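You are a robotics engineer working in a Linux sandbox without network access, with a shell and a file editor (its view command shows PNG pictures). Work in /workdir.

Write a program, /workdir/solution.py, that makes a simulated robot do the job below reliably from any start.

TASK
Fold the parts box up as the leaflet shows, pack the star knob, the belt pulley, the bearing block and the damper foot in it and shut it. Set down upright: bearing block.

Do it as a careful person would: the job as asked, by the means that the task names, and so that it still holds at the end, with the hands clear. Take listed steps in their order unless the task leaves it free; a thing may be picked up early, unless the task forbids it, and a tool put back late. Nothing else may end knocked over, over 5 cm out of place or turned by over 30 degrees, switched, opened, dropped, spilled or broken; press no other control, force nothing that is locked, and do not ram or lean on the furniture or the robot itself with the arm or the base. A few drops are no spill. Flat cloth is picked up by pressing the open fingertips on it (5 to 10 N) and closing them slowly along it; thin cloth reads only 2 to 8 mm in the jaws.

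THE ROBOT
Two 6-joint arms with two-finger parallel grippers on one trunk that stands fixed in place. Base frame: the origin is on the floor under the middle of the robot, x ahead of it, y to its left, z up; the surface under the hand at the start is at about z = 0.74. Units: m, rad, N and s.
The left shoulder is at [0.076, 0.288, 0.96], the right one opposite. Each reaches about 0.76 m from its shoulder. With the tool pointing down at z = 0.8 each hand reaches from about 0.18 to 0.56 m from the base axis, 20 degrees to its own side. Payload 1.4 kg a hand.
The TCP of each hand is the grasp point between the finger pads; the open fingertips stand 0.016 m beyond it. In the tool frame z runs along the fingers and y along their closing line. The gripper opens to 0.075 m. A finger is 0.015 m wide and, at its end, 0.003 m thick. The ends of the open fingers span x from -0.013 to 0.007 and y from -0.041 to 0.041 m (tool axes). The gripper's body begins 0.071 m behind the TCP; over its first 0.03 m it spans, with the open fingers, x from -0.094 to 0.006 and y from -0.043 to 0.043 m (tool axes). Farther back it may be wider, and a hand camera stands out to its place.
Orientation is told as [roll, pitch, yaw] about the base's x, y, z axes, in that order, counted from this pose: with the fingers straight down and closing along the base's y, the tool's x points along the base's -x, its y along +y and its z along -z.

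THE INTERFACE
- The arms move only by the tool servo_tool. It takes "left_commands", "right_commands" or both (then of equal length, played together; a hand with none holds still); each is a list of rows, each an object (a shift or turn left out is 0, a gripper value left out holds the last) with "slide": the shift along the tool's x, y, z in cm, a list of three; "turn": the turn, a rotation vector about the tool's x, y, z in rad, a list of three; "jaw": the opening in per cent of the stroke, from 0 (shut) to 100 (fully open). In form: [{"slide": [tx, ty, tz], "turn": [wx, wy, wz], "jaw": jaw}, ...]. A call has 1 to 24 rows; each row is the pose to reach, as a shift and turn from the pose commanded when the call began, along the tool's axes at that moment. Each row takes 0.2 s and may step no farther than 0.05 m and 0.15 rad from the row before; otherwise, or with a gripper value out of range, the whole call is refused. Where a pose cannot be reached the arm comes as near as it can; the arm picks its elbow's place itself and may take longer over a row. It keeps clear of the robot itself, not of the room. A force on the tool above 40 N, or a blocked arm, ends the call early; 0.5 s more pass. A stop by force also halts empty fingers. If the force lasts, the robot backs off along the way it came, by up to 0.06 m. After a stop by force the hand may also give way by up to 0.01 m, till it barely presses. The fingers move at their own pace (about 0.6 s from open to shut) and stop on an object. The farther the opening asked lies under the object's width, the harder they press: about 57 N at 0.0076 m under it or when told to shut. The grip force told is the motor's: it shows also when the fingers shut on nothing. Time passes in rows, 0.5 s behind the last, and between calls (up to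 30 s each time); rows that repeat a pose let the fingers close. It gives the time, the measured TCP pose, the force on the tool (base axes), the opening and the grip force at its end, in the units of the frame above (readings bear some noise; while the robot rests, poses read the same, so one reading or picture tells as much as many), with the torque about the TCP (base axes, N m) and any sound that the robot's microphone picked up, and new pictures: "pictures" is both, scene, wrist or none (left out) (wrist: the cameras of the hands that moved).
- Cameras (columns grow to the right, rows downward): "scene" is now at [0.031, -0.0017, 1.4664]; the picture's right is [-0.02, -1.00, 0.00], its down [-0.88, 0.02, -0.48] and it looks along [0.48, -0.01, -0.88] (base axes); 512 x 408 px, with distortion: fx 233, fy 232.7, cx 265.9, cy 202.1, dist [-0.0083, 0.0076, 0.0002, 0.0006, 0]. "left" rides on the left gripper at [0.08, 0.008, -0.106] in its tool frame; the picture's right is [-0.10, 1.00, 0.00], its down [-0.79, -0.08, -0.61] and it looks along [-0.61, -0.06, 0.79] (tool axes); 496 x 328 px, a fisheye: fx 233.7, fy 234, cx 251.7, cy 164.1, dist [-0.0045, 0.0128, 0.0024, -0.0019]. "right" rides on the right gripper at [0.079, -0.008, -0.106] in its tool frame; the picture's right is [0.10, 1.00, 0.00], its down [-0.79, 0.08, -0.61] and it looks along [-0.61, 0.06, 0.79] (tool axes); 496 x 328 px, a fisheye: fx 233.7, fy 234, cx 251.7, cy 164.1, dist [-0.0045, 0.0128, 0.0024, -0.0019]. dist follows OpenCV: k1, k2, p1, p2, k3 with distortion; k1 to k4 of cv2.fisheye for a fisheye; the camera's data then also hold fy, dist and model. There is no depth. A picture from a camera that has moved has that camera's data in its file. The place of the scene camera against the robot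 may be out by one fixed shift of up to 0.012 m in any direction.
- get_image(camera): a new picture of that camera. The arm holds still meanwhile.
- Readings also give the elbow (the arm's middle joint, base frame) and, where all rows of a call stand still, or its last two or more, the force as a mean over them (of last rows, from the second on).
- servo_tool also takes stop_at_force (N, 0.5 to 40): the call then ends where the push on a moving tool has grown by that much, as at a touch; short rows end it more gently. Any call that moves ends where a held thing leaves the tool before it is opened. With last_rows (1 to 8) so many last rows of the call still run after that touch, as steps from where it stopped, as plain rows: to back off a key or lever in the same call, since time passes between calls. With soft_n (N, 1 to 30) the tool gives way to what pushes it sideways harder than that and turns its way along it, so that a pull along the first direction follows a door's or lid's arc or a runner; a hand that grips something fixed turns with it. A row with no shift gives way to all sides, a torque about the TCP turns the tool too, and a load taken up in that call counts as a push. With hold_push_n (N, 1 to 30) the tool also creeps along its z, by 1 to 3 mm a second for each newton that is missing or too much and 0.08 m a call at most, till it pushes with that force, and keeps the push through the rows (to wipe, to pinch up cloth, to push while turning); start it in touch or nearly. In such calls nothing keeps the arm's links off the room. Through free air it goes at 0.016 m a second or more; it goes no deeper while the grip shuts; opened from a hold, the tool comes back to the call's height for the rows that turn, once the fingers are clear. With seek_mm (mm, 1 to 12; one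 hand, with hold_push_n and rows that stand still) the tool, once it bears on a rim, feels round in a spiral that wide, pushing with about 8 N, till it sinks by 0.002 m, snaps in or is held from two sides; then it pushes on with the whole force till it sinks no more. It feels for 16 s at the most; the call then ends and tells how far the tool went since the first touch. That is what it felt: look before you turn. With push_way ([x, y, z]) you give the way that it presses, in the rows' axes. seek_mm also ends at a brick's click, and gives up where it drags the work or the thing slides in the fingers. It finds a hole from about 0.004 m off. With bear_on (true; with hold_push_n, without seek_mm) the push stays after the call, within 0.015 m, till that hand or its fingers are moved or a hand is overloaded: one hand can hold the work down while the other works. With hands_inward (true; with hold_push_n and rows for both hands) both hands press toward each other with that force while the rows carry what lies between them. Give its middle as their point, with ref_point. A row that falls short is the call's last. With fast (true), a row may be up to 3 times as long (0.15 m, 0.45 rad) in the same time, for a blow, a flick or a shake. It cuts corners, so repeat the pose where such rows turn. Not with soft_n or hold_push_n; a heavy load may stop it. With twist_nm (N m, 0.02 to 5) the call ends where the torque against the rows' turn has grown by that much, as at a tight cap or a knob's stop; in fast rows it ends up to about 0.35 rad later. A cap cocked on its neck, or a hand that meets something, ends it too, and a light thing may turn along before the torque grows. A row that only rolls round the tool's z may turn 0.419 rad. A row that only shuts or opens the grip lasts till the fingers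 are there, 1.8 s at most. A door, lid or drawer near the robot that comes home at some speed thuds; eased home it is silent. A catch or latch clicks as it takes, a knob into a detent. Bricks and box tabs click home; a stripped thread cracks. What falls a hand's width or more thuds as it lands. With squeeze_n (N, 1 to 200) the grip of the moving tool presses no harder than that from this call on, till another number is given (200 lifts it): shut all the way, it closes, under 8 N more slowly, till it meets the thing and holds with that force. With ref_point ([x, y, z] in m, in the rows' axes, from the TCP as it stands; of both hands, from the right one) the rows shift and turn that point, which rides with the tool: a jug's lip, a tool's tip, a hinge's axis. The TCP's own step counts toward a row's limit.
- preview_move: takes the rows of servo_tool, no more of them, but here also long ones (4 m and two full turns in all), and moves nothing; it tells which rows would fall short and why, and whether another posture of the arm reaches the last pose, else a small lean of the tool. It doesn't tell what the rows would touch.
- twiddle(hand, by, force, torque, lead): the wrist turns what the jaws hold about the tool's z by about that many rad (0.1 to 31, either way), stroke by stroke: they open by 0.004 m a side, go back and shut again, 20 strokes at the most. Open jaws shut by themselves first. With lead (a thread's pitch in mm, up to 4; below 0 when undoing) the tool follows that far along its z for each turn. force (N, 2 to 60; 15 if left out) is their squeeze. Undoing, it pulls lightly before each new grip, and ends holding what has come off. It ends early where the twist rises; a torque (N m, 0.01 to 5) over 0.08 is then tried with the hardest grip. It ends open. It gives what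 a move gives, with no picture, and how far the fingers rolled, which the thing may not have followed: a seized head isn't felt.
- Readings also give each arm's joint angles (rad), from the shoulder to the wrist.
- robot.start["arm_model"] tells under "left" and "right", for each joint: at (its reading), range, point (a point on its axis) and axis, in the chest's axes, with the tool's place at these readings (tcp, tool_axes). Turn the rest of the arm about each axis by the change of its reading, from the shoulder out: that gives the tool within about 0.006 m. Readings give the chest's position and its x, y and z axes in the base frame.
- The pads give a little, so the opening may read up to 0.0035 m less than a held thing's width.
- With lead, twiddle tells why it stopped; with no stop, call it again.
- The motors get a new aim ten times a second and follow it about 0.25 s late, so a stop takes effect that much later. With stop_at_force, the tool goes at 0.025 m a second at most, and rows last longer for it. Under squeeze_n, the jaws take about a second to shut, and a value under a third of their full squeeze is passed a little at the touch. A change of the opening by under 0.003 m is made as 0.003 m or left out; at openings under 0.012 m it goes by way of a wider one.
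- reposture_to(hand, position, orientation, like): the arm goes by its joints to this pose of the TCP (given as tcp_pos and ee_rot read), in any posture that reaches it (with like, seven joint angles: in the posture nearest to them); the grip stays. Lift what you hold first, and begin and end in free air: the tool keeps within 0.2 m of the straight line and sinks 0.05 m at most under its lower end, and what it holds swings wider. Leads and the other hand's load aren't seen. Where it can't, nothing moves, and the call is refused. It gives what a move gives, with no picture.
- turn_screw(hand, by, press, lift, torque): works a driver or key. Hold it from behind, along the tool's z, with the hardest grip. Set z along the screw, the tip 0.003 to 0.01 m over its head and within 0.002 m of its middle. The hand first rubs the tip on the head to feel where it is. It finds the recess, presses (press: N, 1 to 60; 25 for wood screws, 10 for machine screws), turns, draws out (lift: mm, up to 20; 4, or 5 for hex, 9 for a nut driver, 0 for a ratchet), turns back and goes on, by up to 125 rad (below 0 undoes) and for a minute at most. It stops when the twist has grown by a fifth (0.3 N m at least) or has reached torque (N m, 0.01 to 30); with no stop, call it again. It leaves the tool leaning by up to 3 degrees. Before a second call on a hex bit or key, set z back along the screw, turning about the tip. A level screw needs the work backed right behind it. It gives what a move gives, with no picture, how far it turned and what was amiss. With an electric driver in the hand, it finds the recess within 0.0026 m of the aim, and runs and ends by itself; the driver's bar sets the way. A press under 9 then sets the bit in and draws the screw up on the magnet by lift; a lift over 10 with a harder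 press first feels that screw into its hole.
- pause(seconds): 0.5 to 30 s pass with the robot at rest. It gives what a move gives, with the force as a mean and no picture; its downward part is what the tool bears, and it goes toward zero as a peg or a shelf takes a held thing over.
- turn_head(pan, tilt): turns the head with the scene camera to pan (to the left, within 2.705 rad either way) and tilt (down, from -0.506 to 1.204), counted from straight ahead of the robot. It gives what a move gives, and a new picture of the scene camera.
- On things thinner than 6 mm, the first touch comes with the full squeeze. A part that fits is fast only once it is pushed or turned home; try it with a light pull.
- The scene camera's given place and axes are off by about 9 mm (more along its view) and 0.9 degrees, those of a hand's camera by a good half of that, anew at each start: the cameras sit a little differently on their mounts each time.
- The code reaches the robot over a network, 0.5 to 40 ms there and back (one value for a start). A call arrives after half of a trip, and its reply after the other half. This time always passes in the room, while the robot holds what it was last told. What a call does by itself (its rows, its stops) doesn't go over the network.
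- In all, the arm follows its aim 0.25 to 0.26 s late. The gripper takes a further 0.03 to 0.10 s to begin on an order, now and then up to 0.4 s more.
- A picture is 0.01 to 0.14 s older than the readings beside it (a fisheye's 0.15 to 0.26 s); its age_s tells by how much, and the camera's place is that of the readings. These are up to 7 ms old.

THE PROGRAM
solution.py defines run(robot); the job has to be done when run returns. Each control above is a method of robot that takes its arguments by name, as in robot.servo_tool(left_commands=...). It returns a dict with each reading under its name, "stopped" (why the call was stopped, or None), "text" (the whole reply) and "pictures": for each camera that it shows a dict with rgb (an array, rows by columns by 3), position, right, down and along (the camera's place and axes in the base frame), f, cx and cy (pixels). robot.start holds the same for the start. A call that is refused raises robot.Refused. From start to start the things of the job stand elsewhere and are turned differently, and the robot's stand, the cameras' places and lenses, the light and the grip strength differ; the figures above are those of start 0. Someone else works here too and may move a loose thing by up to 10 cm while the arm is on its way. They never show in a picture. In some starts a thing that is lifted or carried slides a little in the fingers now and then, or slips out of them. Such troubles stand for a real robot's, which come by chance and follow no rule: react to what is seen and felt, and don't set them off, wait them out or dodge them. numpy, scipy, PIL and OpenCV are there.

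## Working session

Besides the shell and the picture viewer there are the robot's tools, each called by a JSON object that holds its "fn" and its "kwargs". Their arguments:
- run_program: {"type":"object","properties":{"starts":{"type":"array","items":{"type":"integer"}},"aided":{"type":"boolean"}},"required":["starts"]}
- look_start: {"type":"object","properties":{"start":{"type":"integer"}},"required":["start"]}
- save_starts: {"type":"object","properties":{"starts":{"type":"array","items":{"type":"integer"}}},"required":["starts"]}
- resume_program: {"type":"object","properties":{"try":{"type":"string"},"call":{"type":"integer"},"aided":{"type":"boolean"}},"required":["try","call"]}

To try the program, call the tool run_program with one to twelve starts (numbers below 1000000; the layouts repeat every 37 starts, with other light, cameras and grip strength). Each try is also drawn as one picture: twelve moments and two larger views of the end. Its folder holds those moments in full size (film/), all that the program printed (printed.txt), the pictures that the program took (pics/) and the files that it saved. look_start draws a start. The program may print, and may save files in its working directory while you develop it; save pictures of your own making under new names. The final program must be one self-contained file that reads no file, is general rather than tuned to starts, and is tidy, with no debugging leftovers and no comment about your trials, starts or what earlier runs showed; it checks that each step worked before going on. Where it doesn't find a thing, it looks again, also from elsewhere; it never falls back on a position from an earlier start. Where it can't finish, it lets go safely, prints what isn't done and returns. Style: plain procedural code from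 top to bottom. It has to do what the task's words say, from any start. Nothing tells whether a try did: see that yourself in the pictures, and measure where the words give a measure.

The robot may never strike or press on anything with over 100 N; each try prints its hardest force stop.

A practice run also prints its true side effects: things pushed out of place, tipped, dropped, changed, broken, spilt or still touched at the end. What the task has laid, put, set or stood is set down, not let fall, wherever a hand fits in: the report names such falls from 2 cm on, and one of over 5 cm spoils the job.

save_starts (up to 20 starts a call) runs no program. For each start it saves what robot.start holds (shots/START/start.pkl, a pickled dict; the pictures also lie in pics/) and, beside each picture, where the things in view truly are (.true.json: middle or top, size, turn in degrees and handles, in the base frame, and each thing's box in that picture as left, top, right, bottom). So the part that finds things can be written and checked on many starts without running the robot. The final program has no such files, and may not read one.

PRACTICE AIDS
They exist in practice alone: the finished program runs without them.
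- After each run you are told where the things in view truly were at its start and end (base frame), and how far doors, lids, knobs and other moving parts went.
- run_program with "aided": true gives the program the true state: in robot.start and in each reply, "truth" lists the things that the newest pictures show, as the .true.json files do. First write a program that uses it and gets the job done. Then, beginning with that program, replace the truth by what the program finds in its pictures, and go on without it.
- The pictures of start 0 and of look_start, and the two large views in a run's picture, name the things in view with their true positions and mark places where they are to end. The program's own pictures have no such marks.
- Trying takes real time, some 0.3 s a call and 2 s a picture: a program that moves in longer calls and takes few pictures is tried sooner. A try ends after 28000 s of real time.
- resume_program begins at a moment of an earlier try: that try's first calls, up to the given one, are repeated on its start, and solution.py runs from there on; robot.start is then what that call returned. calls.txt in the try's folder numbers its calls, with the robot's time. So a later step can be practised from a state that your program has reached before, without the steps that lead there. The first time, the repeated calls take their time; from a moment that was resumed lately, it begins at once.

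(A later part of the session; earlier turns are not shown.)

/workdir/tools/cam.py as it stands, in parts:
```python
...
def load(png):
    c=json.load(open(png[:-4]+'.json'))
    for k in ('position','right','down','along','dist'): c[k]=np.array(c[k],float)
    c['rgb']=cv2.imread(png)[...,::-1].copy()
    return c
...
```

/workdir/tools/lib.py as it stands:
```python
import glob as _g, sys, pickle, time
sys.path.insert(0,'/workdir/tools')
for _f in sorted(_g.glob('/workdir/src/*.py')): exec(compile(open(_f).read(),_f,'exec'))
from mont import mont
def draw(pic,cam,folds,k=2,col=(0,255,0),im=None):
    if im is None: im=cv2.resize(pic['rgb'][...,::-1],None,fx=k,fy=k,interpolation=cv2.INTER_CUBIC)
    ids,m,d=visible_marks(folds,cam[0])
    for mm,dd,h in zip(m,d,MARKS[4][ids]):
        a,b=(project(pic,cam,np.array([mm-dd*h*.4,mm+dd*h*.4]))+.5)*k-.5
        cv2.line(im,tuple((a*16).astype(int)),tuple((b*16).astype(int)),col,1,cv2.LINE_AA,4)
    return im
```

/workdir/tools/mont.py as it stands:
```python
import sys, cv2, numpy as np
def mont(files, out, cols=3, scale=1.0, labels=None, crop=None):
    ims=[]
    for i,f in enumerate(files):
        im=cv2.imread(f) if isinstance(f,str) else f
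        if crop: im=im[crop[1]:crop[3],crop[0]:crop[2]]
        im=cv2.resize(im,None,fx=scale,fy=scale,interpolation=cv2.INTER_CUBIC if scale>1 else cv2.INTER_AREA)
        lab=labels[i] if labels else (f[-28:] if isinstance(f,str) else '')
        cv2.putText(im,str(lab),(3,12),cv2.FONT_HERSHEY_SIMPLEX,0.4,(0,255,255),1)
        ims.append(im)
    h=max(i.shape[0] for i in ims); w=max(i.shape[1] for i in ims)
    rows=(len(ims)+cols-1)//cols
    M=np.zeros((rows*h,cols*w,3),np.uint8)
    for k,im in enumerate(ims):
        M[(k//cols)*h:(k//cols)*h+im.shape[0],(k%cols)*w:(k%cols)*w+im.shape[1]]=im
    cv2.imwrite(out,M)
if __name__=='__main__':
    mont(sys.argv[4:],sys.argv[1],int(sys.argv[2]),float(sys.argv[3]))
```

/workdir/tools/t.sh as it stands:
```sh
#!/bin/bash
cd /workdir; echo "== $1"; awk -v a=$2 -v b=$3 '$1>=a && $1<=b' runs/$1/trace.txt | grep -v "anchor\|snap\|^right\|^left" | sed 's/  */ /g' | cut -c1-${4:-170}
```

```bash
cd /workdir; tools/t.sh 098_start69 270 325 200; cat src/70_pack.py
```

```text
== 098_start69
270 pack_part:16 L[-41,-26,81] e0,-1,2 F-1,0,-2 g53 
271 travel<park:3 L[-421,-56,204] e1,-2,1 F1,-1,-2 g53 
272 travel<peek:4 R[277,-52,81] e-2,1,-0 F0,0,1 g57 
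273 settle<peek:5 R[277,-52,81] e0,0,-2 F-1,-1,-0 g57 
274 see damper foot 0.96 [-7.9 -0.6] 
275 travel<peek:4 R[269,-64,81] e1,-1,-1 F0,0,2 g57 
276 settle<peek:5 R[269,-64,81] e-1,-1,-1 F0,1,-1 g57 
277 see damper foot 0.96 [-8. 0.2] 
278 take_part:18 R[268,-64,25] e-1,0,1 F1,1,1 g57 
279 settle<take_part:19 R[268,-64,25] e1,0,-1 F1,-2,1 g57 
280 take_part:20 R[268,-64,17] e0,0,-0 F0,0,2 g57 
281 jaws<take_part:21 R[268,-64,17] e0,0,-0 F-1,0,6 g39 
282 pack_part:5 R[268,-64,71] e1,2,-19 F1,0,-1 g20 STOP stopped in row 3 (right hand): the held thing left the tool; the comma 
283 jaws<let_go:6 L[-420,-57,205] e0,0,-0 F1,-1,-1 g53 R[269,-62,52] e0,1,1 F1,-1,-1 g20 
284 let_go:9 R[256,-71,125] e-1,0,0 F0,-1,-2 g20 
287 travel<park:3 L[-421,-56,204] e0,-1,-0 F0,-1,0 g53 R[498,-254,204] e-2,-3,-2 F-2,-1,-3 g20 
288 survey_parts:13 
288 see damper foot 0.89 [ 5.9 -7. ] 
288 see belt pulley 0.80 [ 1.5 -5. ] 
289 travel<peek:4 R[278,-48,81] e0,0,1 F0,-2,1 g57 
290 settle<peek:5 R[278,-48,81] e0,0,-0 F0,-1,2 g57 
291 see damper foot 0.96 [-8. -1.2] 
292 travel<peek:4 R[270,-61,81] e0,0,-1 F0,0,2 g57 
293 settle<peek:5 R[270,-61,81] e0,0,-1 F1,0,-0 g57 
294 see damper foot 0.96 [-8. 0.] 
295 take_part:18 R[269,-61,25] e0,1,0 F0,0,1 g57 
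296 settle<take_part:19 R[269,-61,25] e0,1,-0 F1,-2,0 g57 
297 take_part:20 R[269,-61,17] e0,0,0 F0,-1,1 g57 
298 jaws<take_part:21 R[269,-61,17] e1,1,0 F-1,0,6 g39 
299 pack_part:5 R[269,-61,71] e1,1,-24 F0,-1,-1 g22 STOP stopped in row 3 (right hand): the held thing left the tool; the comma 
300 jaws<let_go:6 L[-421,-56,204] e-1,1,-1 F-1,1,1 g53 R[269,-60,47] e0,1,1 F0,0,-2 g22 
301 let_go:9 R[255,-69,120] e1,-1,-0 F0,0,-0 g22 
304 travel<park:3 L[-421,-56,204] e-2,0,-0 F0,1,0 g53 R[498,-254,204] e-1,1,1 F-2,-2,-1 g22 
305 survey_parts:13 
305 see damper foot 0.94 [ 5. -5.9] 
305 see belt pulley 0.80 [ 1.7 -5. ] 
306 travel<peek:4 R[277,-47,81] e1,-2,-1 F0,0,1 g57 
307 settle<peek:5 R[277,-47,81] e0,1,-1 F1,-2,-0 g57 
308 see damper foot 0.97 [-8.1 0.1] 
309 travel<peek:4 R[269,-59,81] e-1,1,1 F0,-1,1 g57 
310 settle<peek:5 R[269,-59,81] e0,0,-1 F0,1,1 g57 
311 see damper foot 0.96 [-7.3 -0.6] 
312 take_part:18 R[270,-58,25] e1,-1,-1 F0,0,0 g57 
313 settle<take_part:19 R[270,-58,25] e-1,0,-1 F1,-2,1 g57 
314 take_part:20 R[270,-58,17] e0,0,-0 F0,0,2 g57 
315 jaws<take_part:21 R[270,-58,17] e0,0,-1 F0,0,1 g41 
316 pack_part:5 R[270,-58,71] e0,-1,-0 F1,-1,-2 g41 
317 travel<pack_part:6 R[40,27,71] e-3,-2,-1 F-2,1,0 g41 
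318 settle<pack_part:7 R[40,27,71] e-1,1,-0 F2,-4,-0 g41 
319 pack_part:8 R[40,27,27] e-1,1,1 F-1,-1,1 g41 
320 settle<pack_part:9 R[40,27,27] e1,-2,-1 F0,2,0 g41 
321 pack_part:10 R[40,27,15] e0,-1,0 F1,-2,3 g41 
322 jaws<pack_part:15 R[40,27,15] e1,-1,-1 F2,-2,0 g51 
323 pack_part:16 R[40,27,81] e0,0,1 F0,0,-1 g51 
324 travel<peek:4 R[223,-140,81] e1,0,-1 F0,-1,2 g64 
325 settle<peek:5 R[223,-140,81] e0,0,-1 F0,0,0 g64 


# ---------------------------------------------------------------- the parts
# A part's place is x, y and the direction of its long side. It is seen as the union of a few convex bodies.

def rings(*sizes):
    return np.array([(radius * cos(a), radius * sin(a), z) for radius, z in sizes for a in range(0, 360, 20)])


def prism(*profile):
    return np.array([(x * s, y, z) for x, z in profile for s in (1, -1) for y in (13, -13)], float)


BLOCK, KNOB = 'bearing block', 'star knob'
PARTS = {BLOCK: (27, [prism((25, 0), (25, 7)), prism((14.5, 7), (14.5, 20), (7, 28))]),
         'damper foot': (37, [rings((21, 0), (21, 5), (14.5, 24))]),
         'belt pulley': (44, [rings((22, 0), (22, 22))]),
         KNOB: (42, [])}
FOOT = TABLE + 3.5
SPOTS = np.array([(x, y, 0) for y in (27, -25) for x in (-41, 41)], float)


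def tints(pic):
    """The picture's colours, counted from those of the table."""
    red, yellow, light = colours(cv2.GaussianBlur(pic['rgb'].astype(np.float32), (0, 0), 0.7))
    wood = (abs(red - 0.25) < 0.2) & (abs(yellow - 0.42) < 0.28) & (light > 3.6)
    return [c - (np.median(c[wood]) if wood.any() else usual) for c, usual in ((red, 0.2), (yellow, 0.33), (light, 4.9))]


def find_knob(pic, cam, near):
    """Look for the knob's brass dot inside its dark head. Gives how plainly it shows (0 to 1) and the knob's place."""
    X, Y = np.meshgrid(np.arange(S['edge'], 720, 1.5), np.arange(-400, 450, 1.5))
    uv = project(pic, cam, np.stack([X, Y, 0 * X + FOOT + 24], -1))
    _, yellow, light = [cv2.GaussianBlur(sample(c, uv), (0, 0), 1) for c in tints(pic)]

    def around(layer, radius):
        return np.array([np.roll(layer, (round(radius * cos(a) / 1.5), round(radius * sin(a) / 1.5)), (0, 1)) for a in range(0, 360, 30)])

    head = around(light, 11.5).max(0)
    signs = [(light - head) / 0.2, (yellow - around(yellow, 11.5).mean(0)) / 0.12, (around(light, 32).mean(0) - head) / 0.3, -head / 0.5]
    plain = np.min(signs, 0) * (1 if near is None else np.hypot(X - near[0], Y - near[1]) < 130)
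    best = plain.argmax()
    dot = np.maximum(yellow + light - (yellow + light).flat[best] * 0.5 - (around(yellow, 11.5).mean(0) + head).flat[best] * 0.5, 0)
    dot = dot * (np.hypot(X - X.flat[best], Y - Y.flat[best]) < 8) + 1e-12
    return min(plain.flat[best], 1), vec(np.average(X, weights=dot), np.average(Y, weights=dot), 0)


def silhouette(name, pic, cam, place):
    image = np.zeros(pic['rgb'].shape[:2], np.uint8)
    for body in PARTS[name][1]:
        uv = project(pic, cam, body @ rz(place[2]).T + [*place[:2], FOOT])
        cv2.fillConvexPoly(image, cv2.convexHull(np.round(uv * 16).astype(np.int32)), 1, shift=4)
    return image


def centroid(image):
    m = cv2.moments(image)
    return vec(m['m10'], m['m01']) / max(m['m00'], 1)


def fit_part(name, pic, cam, blob, place):
    """Shift the part until its silhouette is centred on a blob. Gives their overlap (0 to 1) and the place."""
    for _ in range(3):
        uv = project(pic, cam, vec(*place[:2], FOOT + 12) + np.eye(3)[[2, 0, 1]] * [1, 1, 0])
        step = np.linalg.lstsq((uv[1:] - uv[0]).T, centroid(blob) - centroid(silhouette(name, pic, cam, place)), rcond=None)[0]
        place = place + [*np.clip(step, -25, 25), 0]
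    own = silhouette(name, pic, cam, place)
    return (own & blob).sum() / (own | blob).sum(), place


def find_part(name, pic, cam, near=None):
    """The blob of the part's colour that is most like it (within 0.13 m of near): their overlap and the part's place."""
    if name == KNOB:
        return find_knob(pic, cam, near)
    red, yellow, _ = tints(pic)
    mask = {BLOCK: red < -0.42, 'damper foot': (red > 0.3) & (yellow < 0.06), 'belt pulley': (red > 0.16) & (yellow > 0.12)}[name]
    mask = cv2.morphologyEx(mask.astype(np.uint8), cv2.MORPH_OPEN, disc(3))
    labels = np.zeros(mask.shape, np.float32)
    for i, contour in enumerate(cv2.findContours(mask, cv2.RETR_EXTERNAL, cv2.CHAIN_APPROX_NONE)[0]):
        cv2.drawContours(labels, [contour], 0, i + 1, cv2.FILLED)
    top = sample(labels, project(pic, cam, np.stack([MAP_X, MAP_Y, 0 * MAP_X + FOOT + 14], -1)), cv2.INTER_NEAREST).astype(int)
    best = 0, None
    for i in np.nonzero(abs(np.bincount(top.ravel()) * CELL ** 2 - 2700) < 2200)[0]:
        xy, blob = vec(MAP_X[top == i].mean(), MAP_Y[top == i].mean()), (labels == i).astype(np.uint8)
        if S['edge'] < xy[0] < 720 and (near is None or norm(xy - near[:2]) < 130):
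            fit = max((fit_part(name, pic, cam, blob, vec(*xy, yaw)) for yaw in range(0, 180 if name == BLOCK else 1, 15)), key=lambda f: f[0])
            if name == BLOCK:
                fit = max((fit_part(name, pic, cam, blob, fit[1] + [0, 0, more]) for more in range(-9, 10, 3)), key=lambda f: f[0])
            best = max(best, fit, key=lambda f: f[0])
    return best


def hand_camera(view):
    position, R = expected_camera(view, S['cal'][view['hand']], (0, 0, 0))
    return position + UP * TABLE, R


def peek(hand, p):
    """Take a picture from a pose of one hand, with the other out of the way. Gives it and the camera's place."""
    if norm(aim(OTHER[hand])[0] - parked(OTHER[hand])[0]) > 30:
        park(OTHER[hand])
    travel(110, **{hand: p})
    settle(hand)
    view, = snap(hand)
    return view['pic'], hand_camera(view)


def survey_parts():
    """Find the loose parts: with the head camera, and those hidden from it with a hand's."""
    def note(pic, cam):
        for name in PARTS:
            if name not in S['parts']:
                overlap, place = find_part(name, pic, cam)
                if overlap > 0.55:
                    S['parts'][name] = place
        return len(S['parts']) == len(PARTS)

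    last, S['parts'] = S['parts'], {name: S['parts'][name] for name in S['packed']}
    park(*SIDE)
    for pan, tilt in (S['gaze'], (-0.25, 1.1)):
        pic = call('turn_head', pan=pan, tilt=tilt)['pictures']['scene']
        position, R = camera_of(pic)
        if note(pic, (position + S['gaze shift'], R)):
            return
    loose = [p for name, p in {**last, **S['parts']}.items() if name not in S['packed']]
    points = [np.mean(loose, 0) - [30, 0, 0]] * bool(loose) + [S['places'][-1]] + [vec(x, S['taken'] - 70) for x in (260, 400, 540)]
    for point in points:
        choices = [(hand, holding(point, yaw, by, 150, 75)) for by in (0, -12, 15) for yaw in range(0, 360, 30) for hand in SIDE]
        if note(*peek(*max(choices, key=lambda c: min(room(c[0], [c[1]]), 0.4)))):
            return


# ---------------------------------------------------------------- packing
# The hand leans about its closing line only, and as much when it sets a part down as when it took it.

def grid(*axes):
    return np.stack(np.meshgrid(*axes), -1).reshape(-1, 3)


SHELL = np.vstack([grid(np.linspace(-94, 6, 8), np.linspace(-45, 45, 7), [-71]), grid(np.linspace(-94, 6, 6), [-55, 55], [-85, -110, -140]),
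                   grid([-94, 6], np.linspace(-45, 45, 5), [-90, -115, -140]), grid([30, 65, 102], [-22, 0, 22], [-95, -115, -135])])
LEANS = (12, 20, 0, 28, 36, -12, -20)
CARRY = 54


def holding(xy, yaw, lean_by, up=0, opening=None):
    """The pose with the finger ends round a part that stands at xy, and above the rim of a tray."""
    R = rz(yaw) @ ry(-lean_by) @ DOWN
    return vec(*xy[:2], FOOT + 18.5 + up) - R @ vec(-1, 0, 11), R, opening, NO_LOAD


def clearance(p, others):
    """How far a hand stays from the box and from parts standing at the other places."""
    fingers = finger_points(p[2])[::5]
    points, spare = p[0] + np.vstack([fingers, SHELL]) @ p[1].T, np.r_[np.zeros(len(fingers)), np.full(len(SHELL), 12)]
    (c, B), least = here(), points[:, 2] * 0 + 99
    for name, (R, t) in frames(S['folds']).items():
        if name != 'floor':
            outline, a = np.array(PANELS[name][3]), (points - c) @ (B @ R) - t @ R
            least = np.minimum(least, norm(a - np.clip(a, [*outline.min(0), 0], [*outline.max(0), 3])))
    for other in others:
        least = np.minimum(least, np.hypot(np.maximum(norm(points[:, :2] - other[:2]) - 23, 0), np.maximum(points[:, 2] - FOOT - 26, 0)))
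    return (least - spare).min()


def best_turns(xy, yaws, opening, others):
    """For each hand and lean, the yaw that leaves most room for the arm and round the hand: {(hand, lean): (worth, yaw)}."""
    best = {}
    for lean_by in LEANS:
        for yaw in yaws:
            low, high = [holding(xy, yaw, lean_by, up, opening) for up in (0, CARRY + 10)]
            rooms = {hand: room(hand, [low, high]) for hand in SIDE}
            if max(rooms.values()) > 0:
                free = clearance(low, others)
                for hand in SIDE:
                    worth = min(100 * rooms[hand], 5 * free, 35) + 0.1 * min(100 * rooms[hand], 60) + 0.2 * min(free, 15) - abs(lean_by - 12) / 8
                    best[hand, lean_by] = max(best.get((hand, lean_by), (-99, 0)), (worth, yaw))
    return best


def spot_places():
    c, B = here()
    return c + SPOTS @ B.T


def plan_packing(waiting):
    """Give each waiting part a free spot. Gives for each: spot, hand, lean, yaw at the part, yaw at the spot, worth."""
    spots, every = spot_places(), range(0, 360, 15)
    free = [i for i in range(4) if i not in S['packed'].values()]
    puts = {i: best_turns(spots[i], every, 54, spots[list(S['packed'].values())]) for i in free}
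    plans = {}
    for name in waiting:
        place, others = S['parts'][name], [p for other, p in S['parts'].items() if other != name]
        takes = best_turns(place, place[2] + vec(0, 180, 90, 270) if name == BLOCK else every, PARTS[name][0] + 20, others)
        for i in free:
            blocked = 100 * any(norm(p[:2] - spots[i][:2]) < 44 for p in others)
            plans[name, i] = max([(i, *key, takes[key][1], puts[i][key][1], min(takes[key][0], puts[i][key][0]) - blocked)
                                  for key in takes if key in puts[i]] or [(i, 'right', 0, 0, 0, -999)], key=lambda plan: plan[-1])
    order = max(permutations(free, len(waiting)), key=lambda order: sorted(plans[pair][-1] for pair in zip(waiting, order)))
    return {name: plans[name, i] for name, i in zip(waiting, order)}


def take_part(name, waiting, plan):
    """Hover over a part until it is seen where the hand aims, then grip it. Gives the plan that was followed."""
    width = PARTS[name][0]
    for _ in range(5):
        plan = plan or plan_packing(waiting)[name]
        _, hand, lean_by, yaw, _, worth = plan
        if worth < 0:
            raise Trouble('the %s cannot be reached' % name)
        old = S['parts'][name]
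        overlap, place = find_part(name, *peek(hand, holding(old, yaw, lean_by, CARRY + 10, width + 20)), old)
        if overlap < 0.4:
            raise Trouble('the %s was not seen' % name)
        S['parts'][name], turned = place, wrap(2 * (place[2] - old[2])) / 2
        if norm(place[:2] - old[:2]) < 7 and abs(turned) < 10 and overlap > 0.7:
            break
        plan = None
    else:
        raise Trouble('the %s was not seen clearly' % name)
    go(hand, holding(place, yaw + turned, lean_by, 25), holding(place, yaw + turned, lean_by, 8), step=15)
    settle(hand)
    go(hand, holding(place, yaw + turned, lean_by))
    jaws(25, **{hand: 0})
    if abs(gap(hand) - width) > 7:
        raise Trouble('the %s is not between the fingers' % name)
    return plan


def pack_part(name, waiting, plan):
    i, hand, lean_by, _, yaw, _ = take_part(name, waiting, plan)
    goal, held = spot_places()[i], gap(hand)
    S['carrying'] = True
    try:
        go(hand, shifted((*aim(hand), None), (0, 0, CARRY)), step=15)
        travel(**{hand: holding(goal, yaw, lean_by, CARRY)})
        settle(hand)
        go(hand, holding(goal, yaw, lean_by, 10), step=12)
        settle(hand)
        go(hand, holding(goal, yaw, lean_by, -1.5), STAY, step=4)
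    finally:
        S['carrying'] = False
    if gap(hand) < held - 12:
        raise Trouble('the %s has slipped from the fingers' % name)
    jaws(25, **{hand: min(gap(hand) + 10, 56)})
    go(hand, holding(goal, yaw, lean_by, CARRY + 10), step=15)
    S['parts'][name], S['packed'][name] = vec(*goal[:2], yaw), i


def pack():
    S['parts'], S['packed'] = {}, {}
    survey_parts()
    for _ in range(10):
        waiting = [name for name in S['parts'] if name not in S['packed']]
        if len(S['packed']) == len(PARTS):
            return
        try:
            if not waiting:
                raise Trouble('a part was not found')
            plans = plan_packing(waiting)
            name = min(waiting, key=lambda name: (plans[name][-1] < 0, plans[name][-1]))
            pack_part(name, waiting, plans[name])
        except Trouble as trouble:
            print('packing: %s' % trouble)
            let_go()
            survey_parts()
    raise Trouble('not all parts are packed')
```

```bash
cd /workdir && tools/t.sh 102_start53 233 262 200; cat > /tmp/v.py <<'EOF'
exec(open('/workdir/tools/lib.py').read())
R=[r for r in pickle.load(open('/workdir/runs/102_start53/rec.pkl','rb')) if r['tag']=='part']
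for r in R[:12]: print(r['calls'],r['name'],r['near'],r['cam'][0],r['truth'] and r['truth']['centre'])
r=[r for r in R if r['near'] is not None][0]
cv2.imwrite('/workdir/v/a.png',cv2.resize(r['pic']['rgb'][...,::-1],None,fx=2,fy=2))
EOF
python /tmp/v.py
```

```text
== 102_start53
234 travel<park:3 L[-414,-48,204] e-1,0,-1 F0,0,0 g75 R[500,-267,204] e1,0,3 F-1,-1,-1 g74 
235 survey_parts:13 
235 see bearing block 0.55 [ 5.2 -1.2] -11
235 see damper foot 0.89 [ 2.1 -0.4] 
235 see belt pulley 0.79 [-0.6 0. ] 
235 see star knob 1.00 [-1. 1.6] 
236 survey_parts:13 
236 see bearing block 0.50 [ 5.7 -8. ] -14
237 travel<peek:4 R[185,-165,167] e-2,2,2 F1,-2,-0 g74 
238 settle<peek:5 R[185,-165,167] e1,0,-0 F-1,3,-0 g74 
239 see bearing block 0.95 [-3.4 -1. ] 1
240 travel<peek:4 R[189,-222,82] e1,-1,0 F0,-1,1 g48 
241 settle<peek:5 R[189,-222,82] e1,-1,-1 F2,-2,0 g48 
242 see bearing block 0 True
243 jaws<let_go:6 L[-414,-48,203] e-1,-1,0 F1,-1,-1 g75 R[190,-223,81] e-1,0,-1 F1,0,1 g48 
244 let_go:9 R[200,-210,154] e0,0,0 F-1,1,-2 g48 
247 travel<park:3 L[-414,-48,204] e0,0,-0 F-2,2,1 g75 R[500,-267,204] e0,-2,0 F-2,-1,-1 g48 
248 survey_parts:13 
248 see bearing block 0.55 [ 6.1 -2. ] -11
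248 see damper foot 0.89 [2.4 0.3] 
248 see belt pulley 0.84 [-0.5 0.6] 
248 see star knob 1.00 [-0.9 1.4] 
249 travel<peek:4 R[192,-213,82] e-1,-1,0 F0,0,2 g48 
250 settle<peek:5 R[192,-213,82] e0,0,-0 F0,0,0 g48 
251 see bearing block 0 True
252 jaws<let_go:6 L[-414,-49,204] e0,0,1 F0,0,-0 g75 R[192,-213,81] e-1,-1,-2 F1,-2,2 g48 
253 let_go:9 R[205,-202,154] e-1,-1,-0 F-1,1,-1 g48 
256 travel<park:3 L[-414,-48,204] e0,-1,1 F0,-2,-1 g75 R[500,-267,204] e3,-2,-0 F0,0,-0 g48 
257 survey_parts:13 
257 see bearing block 0.57 [ 5.3 -1.8] -14
257 see damper foot 0.83 [ 3.3 -0.7] 
257 see belt pulley 0.81 [-0.8 0.3] 
257 see star knob 1.00 [-1. 1.6] 
258 travel<peek:4 R[192,-213,82] e1,1,0 F0,0,1 g48 
259 settle<peek:5 R[192,-213,82] e0,0,-0 F0,-1,1 g48 
260 see bearing block 0 True
261 jaws<let_go:6 L[-414,-49,205] e1,0,0 F0,-1,-0 g75 R[192,-214,81] e-2,-1,-1 F0,-1,0 g48 
262 let_go:9 R[205,-203,154] e-2,0,-0 F0,-2,-1 g48 
235 bearing block None [  13.7   13.7 1467.7] [0.201, -0.154, 0.758]
235 damper foot None [  13.7   13.7 1467.7] [0.231, -0.088, 0.756]
235 belt pulley None [  13.7   13.7 1467.7] [0.32, -0.129, 0.755]
235 star knob None [  13.7   13.7 1467.7] [0.29, -0.195, 0.756]
236 bearing block None [   8.9  -20.4 1464.2] [0.201, -0.154, 0.758]
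239 bearing block None [ 159.7 -142.9 1030.1] [0.201, -0.154, 0.758]
242 bearing block [ 189.  -158.2  156. ] [ 152.6 -146.6  964.6] [0.201, -0.154, 0.758]
248 bearing block None [  13.8   13.6 1467.8] [0.201, -0.154, 0.758]
248 damper foot None [  13.8   13.6 1467.8] [0.231, -0.088, 0.756]
248 belt pulley None [  13.8   13.6 1467.8] [0.32, -0.129, 0.755]
248 star knob None [  13.8   13.6 1467.8] [0.29, -0.195, 0.756]
251 bearing block [ 198.5 -159.2  144. ] [ 166.  -139.7  964.8] [0.201, -0.154, 0.758]
```

View /workdir/v/a.png

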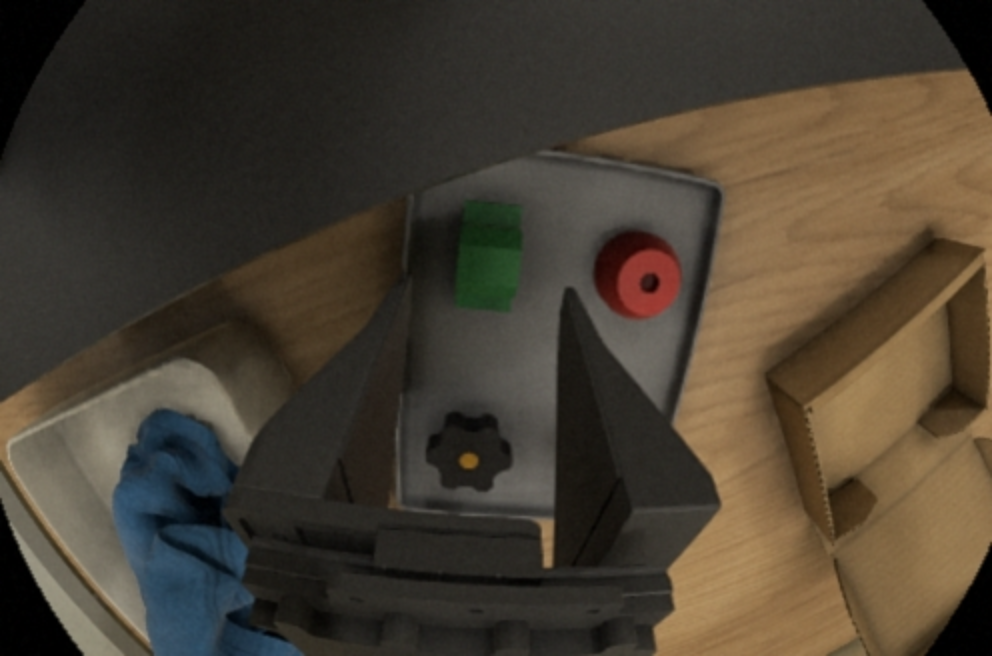

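```bash
cd /workdir && cat src/20_vision.py src/30_calib.py; grep err runs/093_start53/printed.txt | cut -c1-100
```

```text
# ---------------------------------------------------------------- the box
# Box frame: origin on the table under the middle of the floor, X to the box's right, Y toward the lid.

def make_panels():
    """name: (parent, point on the hinge, way the panel runs from it, outline starting and ending at the hinge)."""
    panels = {
        'floor': (None, (0, 0), (0, 1), [(-86.5, -71.6), (86.5, -71.6), (86.5, 71.6), (-86.5, 71.6)]),
        'front': ('floor', (0, -71.6), (0, -1), [(-86.8, -71.6), (-86.8, -114.7), (86.8, -114.7), (86.8, -71.6)]),
        'rim': ('front', (0, -114.7), (0, -1), [(-83, -114.7), (-83, -121.5), (83, -121.5), (83, -114.7)]),
        'inner': ('rim', (0, -121.5), (0, -1), [(-83, -121.5), (-82, -162), (-66, -162), (-64, -165), (-32, -165), (-30, -162),
                                                (30, -162), (32, -165), (64, -165), (66, -162), (82, -162), (83, -121.5)]),
        'back': ('floor', (0, 71.6), (0, 1), [(86.5, 71.6), (86.5, 114.8), (-86.5, 114.8), (-86.5, 71.6)]),
        'lid': ('back', (0, 114.8), (0, 1), [(81.7, 114.8), (81.7, 247.1), (-81.7, 247.1), (-81.7, 114.8)]),
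        'flap': ('lid', (0, 247.1), (0, 1), [(77, 247.1), (65.5, 282), (-65.5, 282), (-77, 247.1)]),
    }
    right = {
        'side': ('floor', (86.5, 0), (1, 0), [(86.5, -68.2), (129.5, -68.2), (129.5, 68.2), (86.5, 68.2)]),
        'front ear': ('side', (108, -68.2), (0, -1), [(90.3, -68.2), (90.3, -123.5), (118, -123.5), (127.5, -104), (127.5, -68.2)]),
        'back ear': ('side', (108, 68.2), (0, 1), [(127.5, 68.2), (127.5, 100), (118, 118), (90.3, 118), (90.3, 68.2)]),
        'wing': ('lid', (81.7, 180), (1, 0), [(81.7, 122), (94, 127), (106, 141), (116.5, 160), (116.5, 226), (81.7, 241)]),
    }
    for word, s in (('right ', 1), ('left ', -1)):
        for name, (parent, at, way, outline) in right.items():
            panels[word + name] = (word + parent if parent == 'side' else parent, (s * at[0], at[1]), (s * way[0], way[1]),
                                   [(s * x, y) for x, y in outline][::s])
    return panels


PANELS = make_panels()
UP = vec(0, 0, 1)


def frames(folds):
    """Per panel the turn and shift that take points of the flat blank to their folded place."""
    out = {}
    for name, (parent, at, way, _) in PANELS.items():
        R, t = out.get(parent, (np.eye(3), np.zeros(3)))
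        own, pivot = turn(np.cross(vec(*way, 0), UP) * np.radians(folds.get(name, 0))), vec(*at, 1.5)
        out[name] = R @ own, t + R @ (pivot - own @ pivot)
    return out


def make_marks():
    """Short pieces of the dark lines on the blank: (panel, kind, middle, direction, half length)."""
    lines = []
    for name, (parent, at, way, outline) in PANELS.items():
        hinges = [(vec(*p[1]), vec(*p[2])) for p in PANELS.values() if p[0] == name]
        if parent:
            a, b = vec(*outline[0], 3), vec(*outline[-1], 3)
            if name not in ('rim', 'inner'):
                lines.append((name, 'crease', a + unit(b - a) * 6, b - unit(b - a) * 6))
            for a, b in zip(np.array(outline[:-1]), np.array(outline[1:])):
                if norm(b - a) > 12 and not any(abs((a - h) @ w) + abs((b - h) @ w) < 0.1 for h, w in hinges):
                    lines.append((name, 'edge', vec(*a, 1.5), vec(*b, 1.5)))
    for s in (1, -1):
        lines.append(('floor', 'slot', vec(33 * s, -64.6, 2.2), vec(64 * s, -64.6, 2.2)))
    marks = []
    for name, kind, a, b in lines:
        n = max(1, round(norm(b - a) / 16))
        marks += [(name, kind, a + (b - a) * (i + 0.5) / n, unit(b - a), norm(b - a) / n / 2) for i in range(n)]
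    return [np.array(column) for column in zip(*marks)]


MARKS = make_marks()


def hidden(points, eye, placed):
    """Which points lie behind some panel, seen from the eye."""
    out = np.zeros(len(points), bool)
    for name, (R, t) in placed.items():
        a, e = (points - t) @ R, (eye - t) @ R
        outline = np.array(PANELS[name][3], float)
        way = unit(np.roll(outline, -1, 0) - outline)
        if name == 'inner':
            outline, way = outline[[0, 1, 10, 11]], unit(outline[[1, 10, 11, 0]] - outline[[0, 1, 10, 11]])
        for face in (0.0, 3.0):
            share = (face - a[:, 2]) / (e[2] - a[:, 2] + 1e-9)
            hit = (a + (e - a) * share[:, None])[:, None, :2] - outline
            within = (way[:, 0] * hit[..., 1] - way[:, 1] * hit[..., 0] > -1).all(1)
            out |= within & (share * norm(e - a) > 5) & (share < 1)
    return out


def visible_marks(folds, eye, skip=()):
    """The marks to be expected from the eye: their numbers, middles and directions."""
    placed = frames(folds)
    names, kinds, middle, way, _ = MARKS
    R, t = np.array([placed[n][0] for n in names]), np.array([placed[n][1] for n in names])
    m, d, up = np.einsum('nij,nj->ni', R, middle) + t, np.einsum('nij,nj->ni', R, way), R[:, :, 2]
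    look = unit(eye - m)
    flat = np.array([abs(folds.get(n, 0)) < 12 for n in names])
    good = np.where(kinds == 'edge', (np.cross(d, up) * look).sum(1) > 0.22, flat & ((up * look).sum(1) > 0.3))
    good &= ~hidden(m, eye, placed) & ~np.isin(names, list(skip)) & (abs((d * look).sum(1)) < 0.93)
    return np.nonzero(good)[0], m[good], d[good]


# ---------------------------------------------------------------- cameras

def camera_of(pic):
    return pic['position'] * 1000, np.stack([pic['right'], pic['down'], pic['along']], 1)


def project(pic, cam, points):
    q = (points - cam[0]) @ cam[1]
    x, y, z, k = q[..., 0], q[..., 1], q[..., 2], pic['dist']
    if pic['model'] == 'fisheye':
        r = np.hypot(x, y) + 1e-9
        t = np.arctan2(r, z)
        t2 = np.minimum(t * t, 2.5)
        d = t * (1 + t2 * (k[0] + t2 * (k[1] + t2 * (k[2] + t2 * k[3])))) / r
        a, b = x * d, y * d
    else:
        x, y = x / np.maximum(z, 1), y / np.maximum(z, 1)
        r2 = np.minimum(x * x + y * y, 4)
        d = 1 + r2 * (k[0] + r2 * (k[1] + r2 * k[4]))
        a = x * d + 2 * k[2] * x * y + k[3] * (r2 + 2 * x * x)
        b = y * d + k[2] * (r2 + 2 * y * y) + 2 * k[3] * x * y
    return np.stack([pic['f'] * a + pic['cx'], pic['fy'] * b + pic['cy']], -1)


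def sample(image, uv, how=cv2.INTER_LINEAR, edge=cv2.BORDER_CONSTANT):
    flat = uv.reshape(uv.shape[0], -1, 2).astype(np.float32)
    return cv2.remap(image, flat[..., 0], flat[..., 1], how, borderMode=edge).reshape(uv.shape[:-1] + image.shape[2:])


def prepare(pic):
    """Add the log brightness and a mask of what may be card or table (not gripper, robot or lens rim)."""
    if 'light' not in pic:
        rgb = pic['rgb'].astype(np.float32)
        soft = cv2.GaussianBlur(rgb, (0, 0), 0.8)
        level = np.percentile(soft[..., 0], 75)
        warm = (soft[..., 0] - soft[..., 2] > 0.16 * soft[..., 0]) & (soft[..., 0] > 0.3 * level)
        warm = cv2.morphologyEx(warm.astype(np.uint8), cv2.MORPH_CLOSE, cv2.getStructuringElement(cv2.MORPH_ELLIPSE, (9, 9)))
        pic['light'] = np.log(np.maximum(rgb.mean(2), 0.25 * level))
        pic['free'] = cv2.erode(warm, np.ones((3, 3), np.uint8), borderValue=0)
    return pic


def find_marks(pic, cam, folds, reach, skip=()):
    """Search across each expected mark, up to reach mm, for a dark line. Gives numbers, picture points and normals."""
    ids, m, d = visible_marks(folds, cam[0], skip)
    centre = project(pic, cam, m)
    inside = sample(pic['free'], centre[None], cv2.INTER_NEAREST)[0] > 0 if len(ids) else np.zeros(0, bool)
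    ids, m, d, centre = ids[inside], m[inside], d[inside], centre[inside]
    if not len(ids):
        return ids, centre, centre, 0
    along = project(pic, cam, m[:, None] + d[:, None] * (MARKS[4][ids, None] * np.linspace(-0.9, 0.9, 11))[..., None])
    normal = unit((along[:, -1] - along[:, 0])[:, ::-1] * [-1, 1])
    pixel = np.clip(pic['f'] / norm(m - cam[0]), 0.55, 2.0)
    steps = np.arange(-2 * reach - 12, 2 * reach + 13) / 2
    uv = along[:, None] + steps[None, :, None, None] * (normal * pixel[:, None])[:, None, None]
    profile = sample(pic['light'], uv).mean(2)
    free = cv2.erode(sample(pic['free'], uv, cv2.INTER_NEAREST).min(2), np.ones((1, 13), np.uint8))
    ridge = gaussian_filter1d(profile, 3.0, axis=1, order=2, mode='nearest') * 9
    crease = (MARKS[1][ids] == 'crease')[:, None]
    slope = abs(gaussian_filter1d(profile, 3.0, axis=1, order=1, mode='nearest')) * 3
    worth = np.where(crease, np.minimum(ridge, 0.07 - ridge), ridge - 0.012) - 0.4 * slope
    peak = (ridge > np.roll(ridge, 1, 1)) & (ridge >= np.roll(ridge, -1, 1)) & (free > 0) & (abs(steps) <= reach)
    worth = np.where(peak, worth * np.exp(-0.5 * (steps / reach) ** 2), 0)
    i, j = np.arange(len(ids)), np.clip(worth.argmax(1), 1, len(steps) - 2)
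    a, b, c = ridge[i, j - 1], ridge[i, j], ridge[i, j + 1]
    offset = steps[j] + 0.25 * (a - c) / np.minimum(a - 2 * b + c, -1e-9)
    good = worth[i, j] > 0.004
    return ids[good], (centre + normal * (offset * pixel)[:, None])[good], normal[good], len(ids)


def mark_places(folds, ids):
    placed, out = frames(folds), np.zeros((len(ids), 3))
    for name in set(MARKS[0][ids]):
        own = MARKS[0][ids] == name
        out[own] = MARKS[2][ids[own]] @ placed[name][0].T + placed[name][1]
    return out


def top_view_ridges(pic, cam, xs, ys):
    """The picture laid onto the card's plane: second derivatives of the brightness (xx, xy, yy) and where they are valid."""
    X, Y = np.meshgrid(xs, ys)
    uv = project(pic, cam, np.stack([X, Y, 0 * X + 2.5], -1))
    light = cv2.GaussianBlur(sample(pic['light'], uv), (0, 0), 1.0)
    free = cv2.erode(sample(pic['free'], uv, cv2.INTER_NEAREST), np.ones((5, 5), np.uint8))
    return [cv2.Sobel(light, cv2.CV_32F, i, 2 - i) * free / 4 for i in (2, 1, 0)], free


def shift_search(pic, cam, folds, spread):
    """A camera place, within spread mm and a few degrees of cam, from which the flat marks lie on dark lines."""
    ids, m, d = visible_marks(folds, cam[0])
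    low = m[:, 2] < 4
    ids, m, d = ids[low], m[low], d[low]
    n, best = int(spread / 2), (-1, cam)
    xs, ys = np.arange(-140 - 2 * n, 141 + 2 * n, 2.0), np.arange(-170 - 2 * n, 291 + 2 * n, 2.0)
    templates = np.zeros((2, 231, 141), np.float32)
    for mid, way, half in zip(m, d, MARKS[4][ids]):
        if abs(way[:2]).max() > 0.99:
            a, b = [tuple(np.round((mid[:2] + way[:2] * half * s + [140, 170]) / 2).astype(int)) for s in (1, -1)]
            cv2.line(templates[int(abs(way[0]) > 0.5)], a, b, 1, 1)
    templates = [cv2.GaussianBlur(t, (0, 0), 1.2) for t in templates]
    for yaw in np.arange(-4, 5) * spread / 25:
        for scale in 1 + np.arange(-2, 3) * spread / 1500:
            tried = rz(yaw) @ cam[0] * [1, 1, scale], rz(yaw) @ cam[1]
            (xx, _, yy), _ = top_view_ridges(pic, tried, xs, ys)
            ridges = cv2.blur(xx, (1, 7)), cv2.blur(yy, (7, 1))
            score = sum(cv2.matchTemplate(np.clip(r, -0.004, 0.016), t, cv2.TM_CCORR) for r, t in zip(ridges, templates))
            row, column = np.unravel_index(score.argmax(), score.shape)
            if score.max() > best[0]:
                best = score.max(), (tried[0] - vec(column - n, row - n, 0) * 2, tried[1])
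    return best[1]


def fit_view(pic, cam, folds, reach, slack, loose=(), skip=()):
    """Fit the camera's place in the box frame, and the loose folds, to the dark lines in a picture.

    slack is how far (mm, degrees) cam may be off. Gives a dict with the camera, the folds and how well they are known.
    """
    prepare(pic)
    pivot = cam[0] + cam[1][:, 2] * 150
    scale = vec(*[slack[0]] * 3, *[slack[1]] * 3, *[10] * len(loose))

    def unpack(x):
        R = turn(np.radians(x[3:6]))
        return (pivot + R @ (cam[0] - pivot) + x[:3], R @ cam[1]), {**folds, **{n: folds.get(n, 0) + a for n, a in zip(loose, x[6:])}}

    x = np.zeros(len(scale))
    for far in [r for r in (12, 10, 8, 6, 5, 4, 3, 3, 2) if r <= reach]:
        ids, uv, normal, expected = find_marks(pic, *unpack(x), far, skip)
        if len(ids) < 6:
            return {'cam': cam, 'folds': folds, 'count': 0, 'share': 0, 'seen': {}}
        noise = max(1, far / 3) * np.hypot(0.25, 0.35 * pic['f'] / norm(mark_places(folds, ids) - cam[0]))
        fixed = mark_places(folds, ids)

        def misses(x):
            c, f = unpack(x)
            return ((project(pic, c, mark_places(f, ids) if loose else fixed) - uv) * normal).sum(1) / noise

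        for _ in range(4):
            e = misses(x)
            J = np.stack([(misses(x + step) - e) / 0.01 for step in np.eye(len(x)) * 0.01], 1)
            w = 1 / (1 + e * e / 2)
            info = J.T @ (J * w[:, None])
            x = x - np.linalg.solve(info + np.diag(scale ** -2), J.T @ (w * e) + x / scale ** 2)
    agree = abs(misses(x)) < 2
    c, f = unpack(x)
    cov = np.linalg.inv(info + np.diag((scale * 10) ** -2))
    return {'cam': c, 'folds': f, 'pivot': pivot + x[:3], 'cov': cov[:6, :6], 'count': int(agree.sum()), 'share': agree.sum() / expected,
            'seen': {n: int((MARKS[0][ids[agree]] == n).sum()) for n in PANELS}}


# ---------------------------------------------------------------- calibration
# Per arm: six joint offsets (degrees), the shift of its foot, and the shift and turn of its camera.

CAL_SPREAD = vec(1.0, 1.5, 1.5, 3, 2.5, 2.5, 3, 2, 1, 8, 4, 12, 0.4, 0.4, 0.4)


def box_frame(box):
    return vec(box[0], box[1], TABLE), rz(box[2])


def mounted(mount, cal):
    return mount[0] + cal[9:12], turn(np.radians(cal[12:15])) @ mount[1]


def expected_camera(view, cal, box):
    """The place of a hand's camera in the box frame."""
    (p, R), (m, M), (c, B) = true_pose(view['hand'], view['q'], cal), mounted(view['mount'], cal), box_frame(box)
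    return B.T @ (p + R @ m - c), B.T @ R @ M


def view_of(hand, pic):
    (p, R), (c, C) = read_pose(hand), camera_of(pic)
    return {'hand': hand, 'pic': pic, 'q': joints_for(hand, p, R)[0], 'mount': (R.T @ (c - p), R.T @ C), 'gap': gap(hand)}


def tip_points(opening):
    return np.array([[TIP[0], s * (opening / 2 + TIP[1]), TIP[2]] for s in (-1, 1)])


TIP = (6.0, 2.6, 16.0)


def note_fingertips(view):
    """Find the two open fingertips in a hand's picture; they tell where its camera sits."""
    pic, found = view['pic'], []
    for u, v in project(pic, view['mount'], tip_points(view['gap'])):
        x0, y0 = int(u) - 32, int(v) - 30
        patch = cv2.resize(pic['rgb'][y0:y0 + 70, x0:x0 + 64, 0].astype(np.float32), None, fx=4, fy=4, interpolation=cv2.INTER_CUBIC)
        dark, bright = np.percentile(patch, [2, 70])
        labels = cv2.connectedComponents((patch < (dark + bright) / 2).astype(np.uint8))[1]
        lowest = labels[-1][labels[-1] > 0]
        if bright < 2 * dark or not len(lowest):
            return
        rows, columns = np.nonzero(labels == np.bincount(lowest).argmax())
        end = (rows > rows.min() + 4) & (rows < rows.min() + 16)
        if rows.min() < 8 or not 20 < end.sum() < 350 or np.ptp(columns[end]) > 40:
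            return
        found.append([x0 + (columns[end].mean() + 0.5) / 4 - 0.5, y0 + (rows.min() + 0.5) / 4 - 0.5])
    S['tips'][view['hand']].append((view, np.array(found)))


def view_misses(view, cal, box):
    """How far a fitted camera lies from the expected one, in units of what it may."""
    (p, R), fit = expected_camera(view, cal, box), view['fit']
    D = R @ fit['cam'][1].T
    shift = p + D @ (fit['pivot'] - fit['cam'][0]) - fit['pivot']
    return view['weight'] @ np.r_[shift, np.degrees(cv2.Rodrigues(D)[0].ravel())]


def keep_view(view):
    """File a fitted view under the box's present place."""
    cov = view['fit']['cov'] + np.diag(vec(0.8, 0.8, 0.6, 0.25, 0.25, 0.25) ** 2)
    view['weight'], view['place'] = np.linalg.inv(np.linalg.cholesky(cov)), len(S['places']) - 1
    S['views'].append(view)


def calibrate():
    """Fit both arms' errors and the box's places to all views and fingertips."""
    def unpack(x):
        return {'left': x[:15], 'right': x[15:30]}, x[30:].reshape(-1, 3)

    def terms():
        own = {'left': np.arange(15), 'right': np.arange(15, 30)}
        for view in S['views']:
            yield np.r_[own[view['hand']], 30 + 3 * view['place'] + np.arange(3)], lambda y, v=view: view_misses(v, y[:15], y[15:])
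        for hand in SIDE:
            for view, uv in S['tips'][hand][-8:]:
                yield own[hand], lambda y, v=view, uv=uv: (project(v['pic'], mounted(v['mount'], y), tip_points(v['gap'])) - uv).ravel() / 1.2

    x = np.r_[S['cal']['left'], S['cal']['right'], np.ravel(S['places'])]
    centre = np.r_[np.zeros(30), x[30:]]
    spread = np.r_[CAL_SPREAD, CAL_SPREAD, [30, 30, 10] * len(S['places'])]
    for rounds in range(6):
        H, g = np.diag(spread ** -2.0), (x - centre) / spread ** 2
        for ids, misses in terms():
            e = misses(x[ids])
            J = np.stack([(misses(x[ids] + step) - e) / 0.01 for step in np.eye(len(ids)) * 0.01], 1)
            w = 1 / (1 + (e @ e) / len(e) / (4 if rounds > 1 else 100))
            H[np.ix_(ids, ids)] += w * J.T @ J
            g[ids] += w * J.T @ e
        change = np.linalg.solve(H, g)
        x = x - change
        if rounds > 1 and abs(change).max() < 0.1:
            break
    S['cal'], places = unpack(x)
    S['places'] = list(places)
drag [2 4 0]; miss l 5; err [-8.6 -3.2 -0.4] edge 187 taken -42
```

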